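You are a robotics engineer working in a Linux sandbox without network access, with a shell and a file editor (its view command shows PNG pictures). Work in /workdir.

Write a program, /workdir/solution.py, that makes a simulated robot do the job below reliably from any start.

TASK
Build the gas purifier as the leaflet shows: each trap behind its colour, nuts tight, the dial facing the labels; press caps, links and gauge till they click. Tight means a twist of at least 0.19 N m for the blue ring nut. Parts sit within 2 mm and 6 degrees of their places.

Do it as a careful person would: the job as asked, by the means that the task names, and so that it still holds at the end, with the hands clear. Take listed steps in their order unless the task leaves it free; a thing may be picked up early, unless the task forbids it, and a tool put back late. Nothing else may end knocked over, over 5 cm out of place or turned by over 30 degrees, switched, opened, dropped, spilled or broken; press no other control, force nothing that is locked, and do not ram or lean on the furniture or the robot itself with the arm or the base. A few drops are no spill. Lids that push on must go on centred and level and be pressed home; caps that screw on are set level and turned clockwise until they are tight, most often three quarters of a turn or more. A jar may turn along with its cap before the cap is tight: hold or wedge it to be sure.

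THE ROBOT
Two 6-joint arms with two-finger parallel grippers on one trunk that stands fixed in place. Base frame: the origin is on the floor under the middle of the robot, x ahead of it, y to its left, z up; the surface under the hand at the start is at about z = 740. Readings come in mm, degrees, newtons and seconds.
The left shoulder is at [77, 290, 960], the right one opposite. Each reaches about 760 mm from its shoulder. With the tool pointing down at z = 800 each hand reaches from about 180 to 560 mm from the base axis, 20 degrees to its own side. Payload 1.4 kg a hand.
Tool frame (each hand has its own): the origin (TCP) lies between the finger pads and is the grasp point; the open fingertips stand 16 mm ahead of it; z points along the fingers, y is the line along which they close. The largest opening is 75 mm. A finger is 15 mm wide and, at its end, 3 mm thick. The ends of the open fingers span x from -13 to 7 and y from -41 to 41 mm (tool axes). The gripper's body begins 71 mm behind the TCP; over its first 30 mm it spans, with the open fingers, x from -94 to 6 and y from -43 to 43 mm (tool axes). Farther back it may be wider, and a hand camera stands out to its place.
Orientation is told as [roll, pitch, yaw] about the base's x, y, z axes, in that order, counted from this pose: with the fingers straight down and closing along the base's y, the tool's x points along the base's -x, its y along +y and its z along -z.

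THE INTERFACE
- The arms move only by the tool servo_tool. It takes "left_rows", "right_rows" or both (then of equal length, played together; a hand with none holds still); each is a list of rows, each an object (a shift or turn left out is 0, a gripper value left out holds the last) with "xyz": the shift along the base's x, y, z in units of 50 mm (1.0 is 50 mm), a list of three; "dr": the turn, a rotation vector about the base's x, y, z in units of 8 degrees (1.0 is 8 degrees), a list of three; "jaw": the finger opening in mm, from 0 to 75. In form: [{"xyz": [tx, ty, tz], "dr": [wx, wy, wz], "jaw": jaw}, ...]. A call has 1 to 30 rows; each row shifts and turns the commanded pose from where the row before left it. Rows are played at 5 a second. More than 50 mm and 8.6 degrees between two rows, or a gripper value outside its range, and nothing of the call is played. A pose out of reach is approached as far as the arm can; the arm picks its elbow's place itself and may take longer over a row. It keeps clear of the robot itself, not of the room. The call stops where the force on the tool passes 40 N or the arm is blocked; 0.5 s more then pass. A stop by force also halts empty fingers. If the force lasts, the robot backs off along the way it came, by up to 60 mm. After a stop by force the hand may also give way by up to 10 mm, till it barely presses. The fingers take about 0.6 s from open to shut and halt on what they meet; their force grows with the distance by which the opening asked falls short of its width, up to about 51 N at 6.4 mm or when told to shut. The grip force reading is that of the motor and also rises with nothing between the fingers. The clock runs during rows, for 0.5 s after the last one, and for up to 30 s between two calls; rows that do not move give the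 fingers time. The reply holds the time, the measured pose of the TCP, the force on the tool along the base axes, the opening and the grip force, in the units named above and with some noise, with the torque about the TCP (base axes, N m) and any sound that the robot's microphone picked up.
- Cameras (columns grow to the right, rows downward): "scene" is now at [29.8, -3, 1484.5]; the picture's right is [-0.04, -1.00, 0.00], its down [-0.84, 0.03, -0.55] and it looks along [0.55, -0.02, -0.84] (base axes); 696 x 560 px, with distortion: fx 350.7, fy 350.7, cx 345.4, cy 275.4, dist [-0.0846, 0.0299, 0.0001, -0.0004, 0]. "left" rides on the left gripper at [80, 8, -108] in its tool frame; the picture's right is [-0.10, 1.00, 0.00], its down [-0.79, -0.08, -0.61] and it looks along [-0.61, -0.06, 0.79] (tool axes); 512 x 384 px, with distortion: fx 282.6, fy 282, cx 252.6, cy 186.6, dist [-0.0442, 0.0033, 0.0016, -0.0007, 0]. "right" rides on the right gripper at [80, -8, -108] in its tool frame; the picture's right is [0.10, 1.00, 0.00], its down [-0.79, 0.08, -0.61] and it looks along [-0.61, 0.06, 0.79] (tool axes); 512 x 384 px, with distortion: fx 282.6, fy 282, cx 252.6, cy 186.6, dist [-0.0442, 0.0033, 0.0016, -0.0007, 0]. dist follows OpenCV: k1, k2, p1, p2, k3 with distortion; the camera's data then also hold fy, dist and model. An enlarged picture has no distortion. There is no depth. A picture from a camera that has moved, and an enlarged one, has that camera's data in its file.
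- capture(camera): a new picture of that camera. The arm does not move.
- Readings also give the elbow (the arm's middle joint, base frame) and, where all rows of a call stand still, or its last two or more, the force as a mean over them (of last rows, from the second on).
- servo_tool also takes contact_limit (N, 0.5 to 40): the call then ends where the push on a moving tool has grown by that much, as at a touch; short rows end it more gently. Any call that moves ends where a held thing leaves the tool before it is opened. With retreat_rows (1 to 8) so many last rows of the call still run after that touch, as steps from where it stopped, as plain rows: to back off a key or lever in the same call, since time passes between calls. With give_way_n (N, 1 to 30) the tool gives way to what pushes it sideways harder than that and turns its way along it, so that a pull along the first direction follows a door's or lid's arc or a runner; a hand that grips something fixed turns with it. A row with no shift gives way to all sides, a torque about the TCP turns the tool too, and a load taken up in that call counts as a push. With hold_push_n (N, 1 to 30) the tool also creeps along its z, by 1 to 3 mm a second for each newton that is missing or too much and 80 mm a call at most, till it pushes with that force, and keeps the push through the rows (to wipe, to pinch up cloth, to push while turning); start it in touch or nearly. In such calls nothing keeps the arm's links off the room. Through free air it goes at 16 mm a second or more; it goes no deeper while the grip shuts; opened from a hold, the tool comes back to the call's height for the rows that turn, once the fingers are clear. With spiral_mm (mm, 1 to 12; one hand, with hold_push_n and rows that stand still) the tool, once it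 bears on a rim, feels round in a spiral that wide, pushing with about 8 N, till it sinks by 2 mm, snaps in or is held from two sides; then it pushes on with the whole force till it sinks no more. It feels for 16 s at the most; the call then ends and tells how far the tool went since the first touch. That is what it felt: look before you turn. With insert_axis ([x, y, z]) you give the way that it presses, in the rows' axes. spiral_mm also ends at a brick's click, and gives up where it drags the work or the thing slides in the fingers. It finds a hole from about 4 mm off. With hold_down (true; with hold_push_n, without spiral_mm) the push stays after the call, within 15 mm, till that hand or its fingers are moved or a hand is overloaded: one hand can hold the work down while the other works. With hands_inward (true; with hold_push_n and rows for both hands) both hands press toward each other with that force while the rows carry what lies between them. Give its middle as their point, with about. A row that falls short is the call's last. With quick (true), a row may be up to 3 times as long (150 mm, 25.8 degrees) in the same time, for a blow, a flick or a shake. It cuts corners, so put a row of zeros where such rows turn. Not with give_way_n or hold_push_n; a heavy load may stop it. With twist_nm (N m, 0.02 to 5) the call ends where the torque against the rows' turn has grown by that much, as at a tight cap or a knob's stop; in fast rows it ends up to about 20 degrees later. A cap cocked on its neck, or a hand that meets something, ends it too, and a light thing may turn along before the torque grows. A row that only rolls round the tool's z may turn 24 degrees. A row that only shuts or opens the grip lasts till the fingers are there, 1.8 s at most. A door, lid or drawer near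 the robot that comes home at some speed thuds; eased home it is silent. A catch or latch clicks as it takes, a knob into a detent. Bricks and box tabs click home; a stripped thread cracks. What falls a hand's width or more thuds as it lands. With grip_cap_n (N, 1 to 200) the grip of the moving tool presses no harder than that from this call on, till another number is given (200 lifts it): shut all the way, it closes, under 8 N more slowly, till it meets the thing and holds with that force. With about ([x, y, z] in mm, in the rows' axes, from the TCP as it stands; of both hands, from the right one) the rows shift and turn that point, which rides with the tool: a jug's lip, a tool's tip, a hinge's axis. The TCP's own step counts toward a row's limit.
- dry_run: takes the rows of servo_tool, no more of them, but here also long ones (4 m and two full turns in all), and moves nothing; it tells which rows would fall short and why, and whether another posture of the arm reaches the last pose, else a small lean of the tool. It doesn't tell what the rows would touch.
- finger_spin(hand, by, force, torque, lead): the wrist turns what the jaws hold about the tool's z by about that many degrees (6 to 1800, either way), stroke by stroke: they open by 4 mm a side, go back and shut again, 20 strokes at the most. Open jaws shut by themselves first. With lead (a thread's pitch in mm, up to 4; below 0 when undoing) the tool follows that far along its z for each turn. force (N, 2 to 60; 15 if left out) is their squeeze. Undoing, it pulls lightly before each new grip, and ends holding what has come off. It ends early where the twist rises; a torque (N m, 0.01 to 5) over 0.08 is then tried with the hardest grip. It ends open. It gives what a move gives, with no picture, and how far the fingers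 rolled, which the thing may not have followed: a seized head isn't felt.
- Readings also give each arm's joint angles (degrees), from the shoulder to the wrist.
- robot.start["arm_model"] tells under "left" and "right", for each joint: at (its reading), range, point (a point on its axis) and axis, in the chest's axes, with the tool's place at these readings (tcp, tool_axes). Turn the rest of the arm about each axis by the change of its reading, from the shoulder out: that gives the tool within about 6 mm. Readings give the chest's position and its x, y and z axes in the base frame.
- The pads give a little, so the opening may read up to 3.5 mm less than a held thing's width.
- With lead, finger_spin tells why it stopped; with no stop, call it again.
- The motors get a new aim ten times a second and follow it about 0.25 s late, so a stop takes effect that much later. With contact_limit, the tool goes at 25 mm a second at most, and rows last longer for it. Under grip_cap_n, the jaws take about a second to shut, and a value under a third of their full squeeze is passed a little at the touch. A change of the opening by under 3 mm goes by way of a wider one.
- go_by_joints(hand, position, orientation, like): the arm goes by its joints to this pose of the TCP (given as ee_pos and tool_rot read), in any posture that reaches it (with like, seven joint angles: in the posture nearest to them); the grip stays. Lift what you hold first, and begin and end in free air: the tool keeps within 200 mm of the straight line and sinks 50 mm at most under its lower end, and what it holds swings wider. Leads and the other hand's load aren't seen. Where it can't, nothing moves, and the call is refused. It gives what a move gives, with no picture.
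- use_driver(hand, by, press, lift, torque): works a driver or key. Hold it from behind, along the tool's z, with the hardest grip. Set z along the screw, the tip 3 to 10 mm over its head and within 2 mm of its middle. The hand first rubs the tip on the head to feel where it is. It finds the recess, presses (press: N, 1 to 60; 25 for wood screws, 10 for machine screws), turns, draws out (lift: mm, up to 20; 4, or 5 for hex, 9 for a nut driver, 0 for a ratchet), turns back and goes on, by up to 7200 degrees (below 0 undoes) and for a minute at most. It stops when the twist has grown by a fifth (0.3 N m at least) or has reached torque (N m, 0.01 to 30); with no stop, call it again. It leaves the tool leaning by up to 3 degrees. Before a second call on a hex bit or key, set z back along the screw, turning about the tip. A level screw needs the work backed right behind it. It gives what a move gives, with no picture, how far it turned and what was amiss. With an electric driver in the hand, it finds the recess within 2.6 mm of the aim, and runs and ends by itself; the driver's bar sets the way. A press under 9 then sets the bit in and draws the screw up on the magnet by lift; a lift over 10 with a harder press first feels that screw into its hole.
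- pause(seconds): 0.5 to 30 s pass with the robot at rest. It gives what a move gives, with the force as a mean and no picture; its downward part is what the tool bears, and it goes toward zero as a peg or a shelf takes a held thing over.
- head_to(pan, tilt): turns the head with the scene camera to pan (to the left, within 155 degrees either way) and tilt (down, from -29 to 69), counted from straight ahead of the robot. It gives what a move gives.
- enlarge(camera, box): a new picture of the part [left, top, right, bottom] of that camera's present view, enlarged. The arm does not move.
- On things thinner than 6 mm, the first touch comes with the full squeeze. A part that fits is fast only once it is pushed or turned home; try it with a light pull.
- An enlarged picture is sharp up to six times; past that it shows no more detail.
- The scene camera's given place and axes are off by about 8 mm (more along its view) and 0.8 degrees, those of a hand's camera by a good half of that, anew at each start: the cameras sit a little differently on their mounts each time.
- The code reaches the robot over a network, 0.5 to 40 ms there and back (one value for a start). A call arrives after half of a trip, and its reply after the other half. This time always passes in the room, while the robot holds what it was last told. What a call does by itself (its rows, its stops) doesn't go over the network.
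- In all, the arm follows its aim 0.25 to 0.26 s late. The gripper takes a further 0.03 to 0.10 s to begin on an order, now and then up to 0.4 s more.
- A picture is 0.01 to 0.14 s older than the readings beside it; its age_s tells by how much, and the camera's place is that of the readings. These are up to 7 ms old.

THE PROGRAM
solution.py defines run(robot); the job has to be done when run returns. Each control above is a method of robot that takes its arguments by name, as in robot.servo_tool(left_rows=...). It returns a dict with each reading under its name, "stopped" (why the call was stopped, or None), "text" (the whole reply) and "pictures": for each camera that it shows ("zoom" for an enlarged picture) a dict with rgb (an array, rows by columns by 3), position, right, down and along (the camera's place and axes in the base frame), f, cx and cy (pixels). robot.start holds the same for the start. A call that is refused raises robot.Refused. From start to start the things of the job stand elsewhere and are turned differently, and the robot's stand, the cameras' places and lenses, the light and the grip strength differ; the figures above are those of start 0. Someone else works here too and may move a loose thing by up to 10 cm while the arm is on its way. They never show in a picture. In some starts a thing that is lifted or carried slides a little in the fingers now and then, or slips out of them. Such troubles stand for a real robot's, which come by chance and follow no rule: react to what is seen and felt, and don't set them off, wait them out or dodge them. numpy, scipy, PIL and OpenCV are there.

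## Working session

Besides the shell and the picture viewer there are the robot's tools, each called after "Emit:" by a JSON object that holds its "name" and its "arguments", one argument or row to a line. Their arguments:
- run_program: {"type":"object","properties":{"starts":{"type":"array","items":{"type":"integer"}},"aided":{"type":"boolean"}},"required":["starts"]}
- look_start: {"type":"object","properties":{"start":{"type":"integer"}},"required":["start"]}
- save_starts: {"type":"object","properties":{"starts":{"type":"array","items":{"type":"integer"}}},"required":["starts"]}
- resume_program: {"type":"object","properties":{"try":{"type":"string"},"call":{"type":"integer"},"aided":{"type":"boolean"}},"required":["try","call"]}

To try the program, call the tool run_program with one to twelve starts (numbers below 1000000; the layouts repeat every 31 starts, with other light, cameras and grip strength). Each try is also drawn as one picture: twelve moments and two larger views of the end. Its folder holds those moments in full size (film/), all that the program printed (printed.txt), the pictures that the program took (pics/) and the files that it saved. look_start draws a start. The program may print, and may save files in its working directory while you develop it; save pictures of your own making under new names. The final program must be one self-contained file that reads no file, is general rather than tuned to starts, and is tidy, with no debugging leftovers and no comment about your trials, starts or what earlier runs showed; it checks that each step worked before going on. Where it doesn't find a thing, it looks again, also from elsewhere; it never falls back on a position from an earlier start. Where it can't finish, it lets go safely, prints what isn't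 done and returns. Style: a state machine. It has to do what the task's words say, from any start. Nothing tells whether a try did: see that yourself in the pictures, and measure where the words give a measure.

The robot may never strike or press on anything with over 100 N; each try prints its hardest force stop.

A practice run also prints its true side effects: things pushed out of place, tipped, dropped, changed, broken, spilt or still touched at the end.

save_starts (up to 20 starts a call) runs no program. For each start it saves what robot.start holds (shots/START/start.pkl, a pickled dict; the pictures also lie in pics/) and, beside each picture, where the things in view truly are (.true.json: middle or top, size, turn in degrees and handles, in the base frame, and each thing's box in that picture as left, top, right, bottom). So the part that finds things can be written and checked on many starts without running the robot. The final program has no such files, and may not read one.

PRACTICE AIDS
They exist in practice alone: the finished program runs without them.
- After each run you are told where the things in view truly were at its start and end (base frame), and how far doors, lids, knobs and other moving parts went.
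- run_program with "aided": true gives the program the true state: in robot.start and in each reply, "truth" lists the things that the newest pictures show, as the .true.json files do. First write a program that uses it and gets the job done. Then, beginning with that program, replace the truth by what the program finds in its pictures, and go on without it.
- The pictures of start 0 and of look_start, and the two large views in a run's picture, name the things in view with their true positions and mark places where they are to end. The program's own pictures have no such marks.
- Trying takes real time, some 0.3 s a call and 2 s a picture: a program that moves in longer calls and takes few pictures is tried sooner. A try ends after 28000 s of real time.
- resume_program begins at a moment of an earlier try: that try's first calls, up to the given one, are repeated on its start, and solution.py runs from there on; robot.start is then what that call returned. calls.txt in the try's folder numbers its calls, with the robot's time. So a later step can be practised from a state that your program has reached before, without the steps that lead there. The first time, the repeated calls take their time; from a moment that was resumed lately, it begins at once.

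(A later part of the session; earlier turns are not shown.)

Emit:
{"name": "run_program", "arguments": {
  "starts": [21,22,23,24,25,26,27,28,29,30],
  "aided": true
}}

```text
start 21: the program ran to its end; ended at 8 s after 18 calls; force stops 0; side effects: none; picture: runs/019_start21/film.png
truly, at the start (base frame, mm): purifier plate middle [501.0, 31.0, 763.0], turned 95.0 degrees; seal disc middle [403.0, 431.0, 757.0], turned -90.0 degrees; orange moisture trap middle [473.0, 183.0, 770.0], turned 48.0 degrees; clear guard sleeve middle [309.0, 447.0, 785.0], turned -71.0 degrees; seal disc middle [403.0, 355.0, 757.0], turned -90.0 degrees; green oxygen trap middle [465.0, 491.0, 785.0], turned 43.0 degrees; clear guard sleeve middle [563.0, 355.0, 793.0], turned -90.0 degrees; seal disc middle [403.0, 279.0, 757.0], turned -90.0 degrees; black hydrocarbon trap middle [483.0, 355.0, 793.0], turned -90.0 degrees; clear guard sleeve middle [626.0, 128.0, 785.0], turned -76.0 degrees; blue ring nut middle [407.0, -179.0, 757.0], turned -90.0 degrees; sleeve cap middle [479.0, -245.0, 754.0], turned -178.0 degrees; blue ring nut middle [407.0, -255.0, 757.0], turned -90.0 degrees; sleeve cap middle [496.0, -406.0, 747.0], turned -79.0 degrees; blue ring nut middle [407.0, -331.0, 757.0], turned -90.0 degrees; sleeve cap middle [645.0, -349.0, 747.0], turned -109.0 degrees
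truly, at the end (base frame, mm): purifier plate middle [501.0, 31.0, 763.0], turned 95.0 degrees; seal disc middle [403.0, 431.0, 757.0], turned -90.0 degrees; orange moisture trap middle [473.0, 183.0, 770.0], turned 48.0 degrees; clear guard sleeve middle [309.0, 447.0, 785.0], turned -71.0 degrees; seal disc middle [403.0, 355.0, 757.0], turned -90.0 degrees; green oxygen trap middle [465.0, 491.0, 785.0], turned 43.0 degrees; clear guard sleeve middle [563.0, 355.0, 793.0], turned -90.0 degrees; seal disc middle [403.0, 279.0, 757.0], turned -90.0 degrees; black hydrocarbon trap middle [483.0, 355.0, 793.0], turned -90.0 degrees; clear guard sleeve middle [626.0, 128.0, 785.0], turned -76.0 degrees; blue ring nut middle [407.0, -179.0, 757.0], turned -90.0 degrees; sleeve cap middle [479.0, -245.0, 754.0], turned -178.0 degrees; blue ring nut middle [407.0, -255.0, 757.0], turned -90.0 degrees; sleeve cap middle [496.0, -406.0, 747.0], turned -79.0 degrees; blue ring nut middle [407.0, -331.0, 757.0], turned -90.0 degrees; sleeve cap middle [645.0, -349.0, 747.0], turned -109.0 degrees

start 22: the program ran to its end; ended at 9 s after 18 calls; force stops 0; side effects: none; picture: runs/019_start22/film.png
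truly, at the start (base frame, mm): purifier plate middle [430.0, 29.0, 763.0], turned 179.0 degrees; seal disc middle [353.0, 381.0, 757.0], turned -90.0 degrees; orange moisture trap middle [433.0, 229.0, 793.0], turned -90.0 degrees; clear guard sleeve middle [246.0, 184.0, 785.0], turned -102.0 degrees; seal disc middle [353.0, 305.0, 757.0], turned -90.0 degrees; green oxygen trap middle [414.0, 444.0, 785.0], turned -177.0 degrees; clear guard sleeve middle [252.0, 352.0, 785.0], turned -178.0 degrees; seal disc middle [353.0, 229.0, 757.0], turned -90.0 degrees; black hydrocarbon trap middle [433.0, 305.0, 793.0], turned -90.0 degrees; clear guard sleeve middle [341.0, 147.0, 785.0], turned -159.0 degrees; blue ring nut middle [344.0, -220.0, 757.0], turned 24.0 degrees; sleeve cap middle [567.0, -81.0, 747.0], turned 173.0 degrees; blue ring nut middle [357.0, -305.0, 757.0], turned -90.0 degrees; sleeve cap middle [580.0, -283.0, 747.0], turned -99.0 degrees; blue ring nut middle [357.0, -381.0, 757.0], turned -90.0 degrees; sleeve cap middle [532.0, -190.0, 753.0], turned 65.0 degrees
truly, at the end (base frame, mm): purifier plate middle [430.0, 29.0, 763.0], turned 179.0 degrees; seal disc middle [353.0, 381.0, 757.0], turned -90.0 degrees; orange moisture trap middle [433.0, 229.0, 793.0], turned -90.0 degrees; clear guard sleeve middle [246.0, 184.0, 785.0], turned -102.0 degrees; seal disc middle [353.0, 305.0, 757.0], turned -90.0 degrees; green oxygen trap middle [414.0, 444.0, 785.0], turned -177.0 degrees; clear guard sleeve middle [252.0, 352.0, 785.0], turned -178.0 degrees; seal disc middle [353.0, 229.0, 757.0], turned -90.0 degrees; black hydrocarbon trap middle [433.0, 305.0, 793.0], turned -90.0 degrees; clear guard sleeve middle [341.0, 147.0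, 785.0], turned -159.0 degrees; blue ring nut middle [344.0, -220.0, 757.0], turned 24.0 degrees; sleeve cap middle [567.0, -81.0, 747.0], turned 173.0 degrees; blue ring nut middle [357.0, -305.0, 757.0], turned -90.0 degrees; sleeve cap middle [580.0, -283.0, 747.0], turned -99.0 degrees; blue ring nut middle [357.0, -381.0, 757.0], turned -90.0 degrees; sleeve cap middle [532.0, -190.0, 753.0], turned 65.0 degrees

start 23: the program ran to its end; ended at 9 s after 18 calls; force stops 0; side effects: none; picture: runs/019_start23/film.png
truly, at the start (base frame, mm): purifier plate middle [560.0, -50.0, 763.0], turned -90.0 degrees; seal disc middle [453.0, 331.0, 757.0], turned -90.0 degrees; orange moisture trap middle [515.0, 178.0, 793.0], turned -74.0 degrees; clear guard sleeve middle [343.0, 338.0, 759.0], turned 95.0 degrees; seal disc middle [453.0, 255.0, 757.0], turned -90.0 degrees; green oxygen trap middle [513.0, 412.0, 785.0], turned 65.0 degrees; clear guard sleeve middle [688.0, 19.0, 785.0], turned 122.0 degrees; seal disc middle [453.0, 179.0, 757.0], turned -90.0 degrees; black hydrocarbon trap middle [533.0, 309.0, 793.0], turned 127.0 degrees; clear guard sleeve middle [415.0, 15.0, 785.0], turned 137.0 degrees; blue ring nut middle [457.0, -279.0, 757.0], turned -90.0 degrees; sleeve cap middle [487.0, -515.0, 747.0], turned -156.0 degrees; blue ring nut middle [457.0, -355.0, 757.0], turned -90.0 degrees; blue ring nut middle [457.0, -431.0, 757.0], turned -90.0 degrees; sleeve cap middle [425.0, -59.0, 747.0], turned -62.0 degrees; copper link middle [684.0, -89.0, 760.0], turned -89.0 degrees
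truly, at the end (base frame, mm): purifier plate middle [560.0, -50.0, 763.0], turned -90.0 degrees; seal disc middle [453.0, 331.0, 757.0], turned -90.0 degrees; orange moisture trap middle [515.0, 178.0, 793.0], turned -74.0 degrees; clear guard sleeve middle [343.0, 338.0, 759.0], turned 95.0 degrees; seal disc middle [453.0, 255.0, 757.0], turned -90.0 degrees; green oxygen trap middle [513.0, 412.0, 785.0], turned 65.0 degrees; clear guard sleeve middle [688.0, 19.0, 785.0], turned 122.0 degrees; seal disc middle [453.0, 179.0, 757.0], turned -90.0 degrees; black hydrocarbon trap middle [533.0, 309.0, 793.0], turned 127.0 degrees; clear guard sleeve middle [415.0, 15.0, 785.0], turned 137.0 degrees; blue ring nut middle [457.0, -279.0, 757.0], turned -90.0 degrees; sleeve cap middle [487.0, -515.0, 747.0], turned -156.0 degrees; blue ring nut middle [457.0, -355.0, 757.0], turned -90.0 degrees; sleeve cap middle [665.0, -338.0, 751.0], turned 123.0 degrees; blue ring nut middle [457.0, -431.0, 757.0], turned -90.0 degrees; sleeve cap middle [425.0, -59.0, 747.0], turned -62.0 degrees

start 24: the program ran to its end; ended at 9 s after 18 calls; force stops 0; side effects: none; picture: runs/019_start24/film.png
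truly, at the start (base frame, mm): purifier plate middle [540.0, 69.0, 763.0], turned -171.0 degrees; seal disc middle [503.0, 431.0, 757.0], turned -90.0 degrees; orange moisture trap middle [583.0, 279.0, 793.0], turned -90.0 degrees; clear guard sleeve middle [557.0, 207.0, 785.0], turned 6.0 degrees; seal disc middle [503.0, 355.0, 757.0], turned -90.0 degrees; green oxygen trap middle [583.0, 492.0, 785.0], turned 78.0 degrees; clear guard sleeve middle [413.0, 324.0, 785.0], turned -9.0 degrees; seal disc middle [503.0, 279.0, 757.0], turned -90.0 degrees; black hydrocarbon trap middle [572.0, 350.0, 793.0], turned 16.0 degrees; clear guard sleeve middle [494.0, 210.0, 785.0], turned 171.0 degrees; blue ring nut middle [507.0, -179.0, 757.0], turned -90.0 degrees; sleeve cap middle [625.0, -355.0, 754.0], turned -83.0 degrees; blue ring nut middle [507.0, -255.0, 757.0], turned -90.0 degrees; sleeve cap middle [569.0, -428.0, 747.0], turned 67.0 degrees; blue ring nut middle [507.0, -331.0, 757.0], turned -90.0 degrees; sleeve cap middle [436.0, -266.0, 751.0], turned -72.0 degrees
truly, at the end (base frame, mm): purifier plate middle [540.0, 69.0, 763.0], turned -171.0 degrees; seal disc middle [503.0, 431.0, 757.0], turned -90.0 degrees; orange moisture trap middle [583.0, 279.0, 793.0], turned -90.0 degrees; clear guard sleeve middle [557.0, 207.0, 785.0], turned 6.0 degrees; seal disc middle [503.0, 355.0, 757.0], turned -90.0 degrees; green oxygen trap middle [583.0, 492.0, 785.0], turned 78.0 degrees; clear guard sleeve middle [413.0, 324.0, 785.0], turned -9.0 degrees; seal disc middle [503.0, 279.0, 757.0], turned -90.0 degrees; black hydrocarbon trap middle [572.0, 350.0, 793.0], turned 16.0 degrees; clear guard sleeve middle [494.0, 210.0, 785.0],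 turned 171.0 degrees; blue ring nut middle [507.0, -179.0, 757.0], turned -90.0 degrees; sleeve cap middle [625.0, -355.0, 754.0], turned -83.0 degrees; blue ring nut middle [507.0, -255.0, 757.0], turned -90.0 degrees; sleeve cap middle [569.0, -428.0, 747.0], turned 67.0 degrees; blue ring nut middle [507.0, -331.0, 757.0], turned -90.0 degrees; sleeve cap middle [436.0, -266.0, 751.0], turned -72.0 degrees

start 25: the program ran to its end; ended at 9 s after 18 calls; force stops 0; side effects: none; picture: runs/019_start25/film.png
truly, at the start (base frame, mm): purifier plate middle [501.0, -79.0, 763.0], turned 19.0 degrees; seal disc middle [453.0, 331.0, 757.0], turned -90.0 degrees; orange moisture trap middle [513.0, 184.0, 793.0], turned -113.0 degrees; clear guard sleeve middle [613.0, 331.0, 793.0], turned -90.0 degrees; seal disc middle [453.0, 255.0, 757.0], turned -90.0 degrees; green oxygen trap middle [527.0, 312.0, 793.0], turned -156.0 degrees; clear guard sleeve middle [613.0, 255.0, 793.0], turned -90.0 degrees; seal disc middle [453.0, 179.0, 757.0], turned -90.0 degrees; black hydrocarbon trap middle [533.0, 255.0, 793.0], turned -90.0 degrees; clear guard sleeve middle [525.0, 419.0, 785.0], turned 141.0 degrees; blue ring nut middle [457.0, -257.0, 757.0], turned -61.0 degrees; sleeve cap middle [545.0, -362.0, 755.0], turned 22.0 degrees; blue ring nut middle [457.0, -355.0, 757.0], turned -90.0 degrees; sleeve cap middle [692.0, -399.0, 747.0], turned -80.0 degrees; blue ring nut middle [457.0, -431.0, 757.0], turned -90.0 degrees; sleeve cap middle [354.0, -401.0, 747.0], turned 64.0 degrees
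truly, at the end (base frame, mm): purifier plate middle [501.0, -79.0, 763.0], turned 19.0 degrees; seal disc middle [453.0, 331.0, 757.0], turned -90.0 degrees; orange moisture trap middle [513.0, 184.0, 793.0], turned -113.0 degrees; clear guard sleeve middle [613.0, 331.0, 793.0], turned -90.0 degrees; seal disc middle [453.0, 255.0, 757.0], turned -90.0 degrees; green oxygen trap middle [527.0, 312.0, 793.0], turned -156.0 degrees; clear guard sleeve middle [613.0, 255.0, 793.0], turned -90.0 degrees; seal disc middle [453.0, 179.0, 757.0], turned -90.0 degrees; black hydrocarbon trap middle [533.0, 255.0, 793.0], turned -90.0 degrees; clear guard sleeve middle [525.0, 419.0, 785.0], turned 141.0 degrees; blue ring nut middle [457.0, -257.0, 757.0], turned -61.0 degrees; sleeve cap middle [545.0, -362.0, 755.0], turned 22.0 degrees; blue ring nut middle [457.0, -355.0, 757.0], turned -90.0 degrees; sleeve cap middle [692.0, -399.0, 747.0], turned -80.0 degrees; blue ring nut middle [457.0, -431.0, 757.0], turned -90.0 degrees; sleeve cap middle [354.0, -401.0, 747.0], turned 64.0 degrees

start 26: the program ran to its end; ended at 9 s after 18 calls; force stops 0; side effects: none; picture: runs/019_start26/film.png
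truly, at the start (base frame, mm): purifier plate middle [570.0, 39.0, 763.0], turned -90.0 degrees; seal disc middle [453.0, 431.0, 757.0], turned -90.0 degrees; orange moisture trap middle [533.0, 279.0, 793.0], turned -90.0 degrees; clear guard sleeve middle [613.0, 431.0, 793.0], turned -90.0 degrees; seal disc middle [453.0, 355.0, 757.0], turned -90.0 degrees; green oxygen trap middle [545.0, 443.0, 793.0], turned 75.0 degrees; clear guard sleeve middle [340.0, 374.0, 759.0], turned 79.0 degrees; seal disc middle [453.0, 279.0, 757.0], turned -90.0 degrees; black hydrocarbon trap middle [533.0, 355.0, 793.0], turned -90.0 degrees; clear guard sleeve middle [613.0, 279.0, 793.0], turned -90.0 degrees; blue ring nut middle [457.0, -179.0, 757.0], turned -90.0 degrees; sleeve cap middle [493.0, -426.0, 747.0], turned -103.0 degrees; blue ring nut middle [457.0, -255.0, 757.0], turned -90.0 degrees; sleeve cap middle [374.0, -90.0, 747.0], turned 116.0 degrees; blue ring nut middle [457.0, -331.0, 757.0], turned -90.0 degrees; sleeve cap middle [580.0, -425.0, 747.0], turned 17.0 degrees
truly, at the end (base frame, mm): purifier plate middle [570.0, 39.0, 763.0], turned -90.0 degrees; seal disc middle [453.0, 431.0, 757.0], turned -90.0 degrees; orange moisture trap middle [533.0, 279.0, 793.0], turned -90.0 degrees; clear guard sleeve middle [613.0, 431.0, 793.0], turned -90.0 degrees; seal disc middle [453.0, 355.0, 757.0], turned -90.0 degrees; green oxygen trap middle [545.0, 443.0, 793.0], turned 75.0 degrees; clear guard sleeve middle [340.0, 374.0, 759.0], turned 79.0 degrees; seal disc middle [453.0, 279.0, 757.0], turned -90.0 degrees; black hydrocarbon trap middle [533.0, 355.0, 793.0], turned -90.0 degrees; clear guard sleeve middle [613.0, 279.0, 793.0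], turned -90.0 degrees; blue ring nut middle [457.0, -179.0, 757.0], turned -90.0 degrees; sleeve cap middle [493.0, -426.0, 747.0], turned -103.0 degrees; blue ring nut middle [457.0, -255.0, 757.0], turned -90.0 degrees; sleeve cap middle [374.0, -90.0, 747.0], turned 116.0 degrees; blue ring nut middle [457.0, -331.0, 757.0], turned -90.0 degrees; sleeve cap middle [580.0, -425.0, 747.0], turned 17.0 degrees

start 27: the program ran to its end; ended at 9 s after 18 calls; force stops 0; side effects: none; picture: runs/019_start27/film.png
truly, at the start (base frame, mm): purifier plate middle [596.0, -17.0, 763.0], turned -88.0 degrees; seal disc middle [503.0, 381.0, 757.0], turned -90.0 degrees; orange moisture trap middle [585.0, 240.0, 793.0], turned -163.0 degrees; clear guard sleeve middle [390.0, 238.0, 759.0], turned 91.0 degrees; seal disc middle [503.0, 305.0, 757.0], turned -90.0 degrees; green oxygen trap middle [583.0, 381.0, 793.0], turned -90.0 degrees; clear guard sleeve middle [432.0, 442.0, 785.0], turned 122.0 degrees; seal disc middle [503.0, 229.0, 757.0], turned -90.0 degrees; black hydrocarbon trap middle [579.0, 323.0, 793.0], turned -149.0 degrees; clear guard sleeve middle [475.0, -51.0, 785.0], turned 179.0 degrees; blue ring nut middle [507.0, -229.0, 757.0], turned -90.0 degrees; sleeve cap middle [710.0, -419.0, 751.0], turned -96.0 degrees; blue ring nut middle [507.0, -305.0, 757.0], turned -90.0 degrees; sleeve cap middle [460.0, -138.0, 747.0], turned -46.0 degrees; blue ring nut middle [507.0, -381.0, 757.0], turned -90.0 degrees; sleeve cap middle [403.0, -256.0, 747.0], turned 90.0 degrees
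truly, at the end (base frame, mm): purifier plate middle [596.0, -17.0, 763.0], turned -88.0 degrees; seal disc middle [503.0, 381.0, 757.0], turned -90.0 degrees; orange moisture trap middle [585.0, 240.0, 793.0], turned -163.0 degrees; clear guard sleeve middle [390.0, 238.0, 759.0], turned 91.0 degrees; seal disc middle [503.0, 305.0, 757.0], turned -90.0 degrees; green oxygen trap middle [583.0, 381.0, 793.0], turned -90.0 degrees; clear guard sleeve middle [432.0, 442.0, 785.0], turned 122.0 degrees; seal disc middle [503.0, 229.0, 757.0], turned -90.0 degrees; black hydrocarbon trap middle [579.0, 323.0, 793.0], turned -149.0 degrees; clear guard sleeve middle [475.0, -51.0, 785.0], turned 179.0 degrees; blue ring nut middle [507.0, -229.0, 757.0], turned -90.0 degrees; sleeve cap middle [710.0, -419.0, 751.0], turned -96.0 degrees; blue ring nut middle [507.0, -305.0, 757.0], turned -90.0 degrees; sleeve cap middle [460.0, -138.0, 747.0], turned -46.0 degrees; blue ring nut middle [507.0, -381.0, 757.0], turned -90.0 degrees; sleeve cap middle [403.0, -256.0, 747.0], turned 90.0 degrees

start 28: the program ran to its end; ended at 9 s after 18 calls; force stops 0; side effects: none; picture: runs/019_start28/film.png
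truly, at the start (base frame, mm): purifier plate middle [464.0, -54.0, 763.0], turned -145.0 degrees; seal disc middle [403.0, 331.0, 757.0], turned -90.0 degrees; orange moisture trap middle [469.0, 165.0, 793.0], turned 128.0 degrees; clear guard sleeve middle [563.0, 331.0, 793.0], turned -90.0 degrees; seal disc middle [403.0, 255.0, 757.0], turned -90.0 degrees; green oxygen trap middle [434.0, 392.0, 785.0], turned 49.0 degrees; clear guard sleeve middle [293.0, 216.0, 759.0], turned 104.0 degrees; seal disc middle [403.0, 179.0, 757.0], turned -90.0 degrees; black hydrocarbon trap middle [465.0, 257.0, 793.0], turned 20.0 degrees; clear guard sleeve middle [292.0, 371.0, 785.0], turned -93.0 degrees; blue ring nut middle [389.0, -261.0, 757.0], turned -89.0 degrees; sleeve cap middle [328.0, -501.0, 747.0], turned 62.0 degrees; blue ring nut middle [390.0, -337.0, 757.0], turned -89.0 degrees; sleeve cap middle [464.0, -399.0, 755.0], turned -173.0 degrees; blue ring nut middle [391.0, -413.0, 757.0], turned -89.0 degrees; sleeve cap middle [654.0, -407.0, 747.0], turned 62.0 degrees
truly, at the end (base frame, mm): purifier plate middle [464.0, -54.0, 763.0], turned -145.0 degrees; seal disc middle [403.0, 331.0, 757.0], turned -90.0 degrees; orange moisture trap middle [469.0, 165.0, 793.0], turned 128.0 degrees; clear guard sleeve middle [563.0, 331.0, 793.0], turned -90.0 degrees; seal disc middle [403.0, 255.0, 757.0], turned -90.0 degrees; green oxygen trap middle [434.0, 392.0, 785.0], turned 49.0 degrees; clear guard sleeve middle [293.0, 216.0, 759.0], turned 104.0 degrees; seal disc middle [403.0, 179.0, 757.0], turned -90.0 degrees; black hydrocarbon trap middle [465.0, 257.0, 793.0], turned 20.0 degrees; clear guard sleeve middle [292.0, 371.0,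 785.0], turned -93.0 degrees; blue ring nut middle [389.0, -261.0, 757.0], turned -89.0 degrees; sleeve cap middle [328.0, -501.0, 747.0], turned 62.0 degrees; blue ring nut middle [390.0, -337.0, 757.0], turned -89.0 degrees; sleeve cap middle [464.0, -399.0, 755.0], turned -173.0 degrees; blue ring nut middle [391.0, -413.0, 757.0], turned -89.0 degrees; sleeve cap middle [654.0, -407.0, 747.0], turned 62.0 degrees

start 29: the program ran to its end; ended at 9 s after 18 calls; force stops 0; side effects: none; picture: runs/019_start29/film.png
truly, at the start (base frame, mm): purifier plate middle [532.0, 133.0, 763.0], turned -16.0 degrees; seal disc middle [453.0, 481.0, 757.0], turned -90.0 degrees; orange moisture trap middle [540.0, 312.0, 793.0], turned 135.0 degrees; clear guard sleeve middle [363.0, 369.0, 785.0], turned 136.0 degrees; seal disc middle [453.0, 405.0, 757.0], turned -90.0 degrees; green oxygen trap middle [530.0, 504.0, 793.0], turned 10.0 degrees; clear guard sleeve middle [613.0, 405.0, 793.0], turned -90.0 degrees; seal disc middle [453.0, 329.0, 757.0], turned -90.0 degrees; black hydrocarbon trap middle [535.0, 434.0, 793.0], turned 110.0 degrees; clear guard sleeve middle [613.0, 329.0, 793.0], turned -90.0 degrees; blue ring nut middle [457.0, -129.0, 757.0], turned -90.0 degrees; sleeve cap middle [667.0, -214.0, 751.0], turned -27.0 degrees; blue ring nut middle [457.0, -205.0, 757.0], turned -90.0 degrees; sleeve cap middle [533.0, -360.0, 747.0], turned 99.0 degrees; blue ring nut middle [457.0, -281.0, 757.0], turned -90.0 degrees; sleeve cap middle [690.0, -301.0, 747.0], turned 171.0 degrees
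truly, at the end (base frame, mm): purifier plate middle [532.0, 133.0, 763.0], turned -16.0 degrees; seal disc middle [453.0, 481.0, 757.0], turned -90.0 degrees; orange moisture trap middle [540.0, 312.0, 793.0], turned 135.0 degrees; clear guard sleeve middle [363.0, 369.0, 785.0], turned 136.0 degrees; seal disc middle [453.0, 405.0, 757.0], turned -90.0 degrees; green oxygen trap middle [530.0, 504.0, 793.0], turned 10.0 degrees; clear guard sleeve middle [613.0, 405.0, 793.0], turned -90.0 degrees; seal disc middle [453.0, 329.0, 757.0], turned -90.0 degrees; black hydrocarbon trap middle [535.0, 434.0, 793.0], turned 110.0 degrees; clear guard sleeve middle [613.0, 329.0, 793.0], turned -90.0 degrees; blue ring nut middle [457.0, -129.0, 757.0], turned -90.0 degrees; sleeve cap middle [667.0, -214.0, 751.0], turned -27.0 degrees; blue ring nut middle [457.0, -205.0, 757.0], turned -90.0 degrees; sleeve cap middle [533.0, -360.0, 747.0], turned 99.0 degrees; blue ring nut middle [457.0, -281.0, 757.0], turned -90.0 degrees; sleeve cap middle [690.0, -301.0, 747.0], turned 171.0 degrees

start 30: the program ran to its end; ended at 9 s after 18 calls; force stops 0; side effects: none; picture: runs/019_start30/film.png
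truly, at the start (base frame, mm): purifier plate middle [488.0, -3.0, 763.0], turned -90.0 degrees; seal disc middle [353.0, 381.0, 757.0], turned -90.0 degrees; orange moisture trap middle [433.0, 229.0, 793.0], turned -90.0 degrees; clear guard sleeve middle [272.0, 363.0, 785.0], turned 140.0 degrees; seal disc middle [353.0, 305.0, 757.0], turned -90.0 degrees; green oxygen trap middle [433.0, 381.0, 793.0], turned -90.0 degrees; clear guard sleeve middle [267.0, 58.0, 785.0], turned -170.0 degrees; seal disc middle [353.0, 229.0, 757.0], turned -90.0 degrees; black hydrocarbon trap middle [423.0, 292.0, 793.0], turned -134.0 degrees; clear guard sleeve middle [435.0, 461.0, 785.0], turned 155.0 degrees; blue ring nut middle [349.0, -197.0, 757.0], turned -96.0 degrees; sleeve cap middle [284.0, -18.0, 747.0], turned 176.0 degrees; blue ring nut middle [357.0, -305.0, 757.0], turned -90.0 degrees; sleeve cap middle [607.0, -326.0, 747.0], turned -10.0 degrees; blue ring nut middle [357.0, -381.0, 757.0], turned -90.0 degrees; sleeve cap middle [256.0, -234.0, 747.0], turned 41.0 degrees
truly, at the end (base frame, mm): purifier plate middle [488.0, -3.0, 763.0], turned -90.0 degrees; seal disc middle [353.0, 381.0, 757.0], turned -90.0 degrees; orange moisture trap middle [433.0, 229.0, 793.0], turned -90.0 degrees; clear guard sleeve middle [272.0, 363.0, 785.0], turned 140.0 degrees; seal disc middle [353.0, 305.0, 757.0], turned -90.0 degrees; green oxygen trap middle [433.0, 381.0, 793.0], turned -90.0 degrees; clear guard sleeve middle [267.0, 58.0, 785.0], turned -170.0 degrees; seal disc middle [353.0, 229.0, 757.0], turned -90.0 degrees; black hydrocarbon trap middle [423.0, 292.0, 793.0], turned -134.0 degrees; clear guard sleeve middle [435.0, 461.0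, 785.0], turned 155.0 degrees; blue ring nut middle [349.0, -197.0, 757.0], turned -96.0 degrees; sleeve cap middle [284.0, -18.0, 747.0], turned 176.0 degrees; blue ring nut middle [357.0, -305.0, 757.0], turned -90.0 degrees; sleeve cap middle [607.0, -326.0, 747.0], turned -10.0 degrees; blue ring nut middle [357.0, -381.0, 757.0], turned -90.0 degrees; sleeve cap middle [256.0, -234.0, 747.0], turned 41.0 degrees
```

```bash
cd /workdir; ls; ls src dev; wc src/*
```

```text
L
dev
mont.py
pics
runs
shots
solution.py
src
start0
dev:
e1.py
e2.py
e3.py
e4.py
e5.py
e6.py
e7.py
ehead.py
g1.py
g2.py
k0.py
lib.py
p1.py
p2.py
p3.py
p4.py
p5.py
plate_obs.pkl
show.py
t1.py
t2.py
t3.py
xlib.py

src:
10_geometry.py
20_shape.py
30_view.py
40_kinematics.py
45_arm.py
   90   278  2113 src/10_geometry.py
  105   662  4946 src/20_shape.py
  187  1191  9590 src/30_view.py
  126  1000  6207 src/40_kinematics.py
  257  1486 12530 src/45_arm.py
  765  4617 35386 total
```

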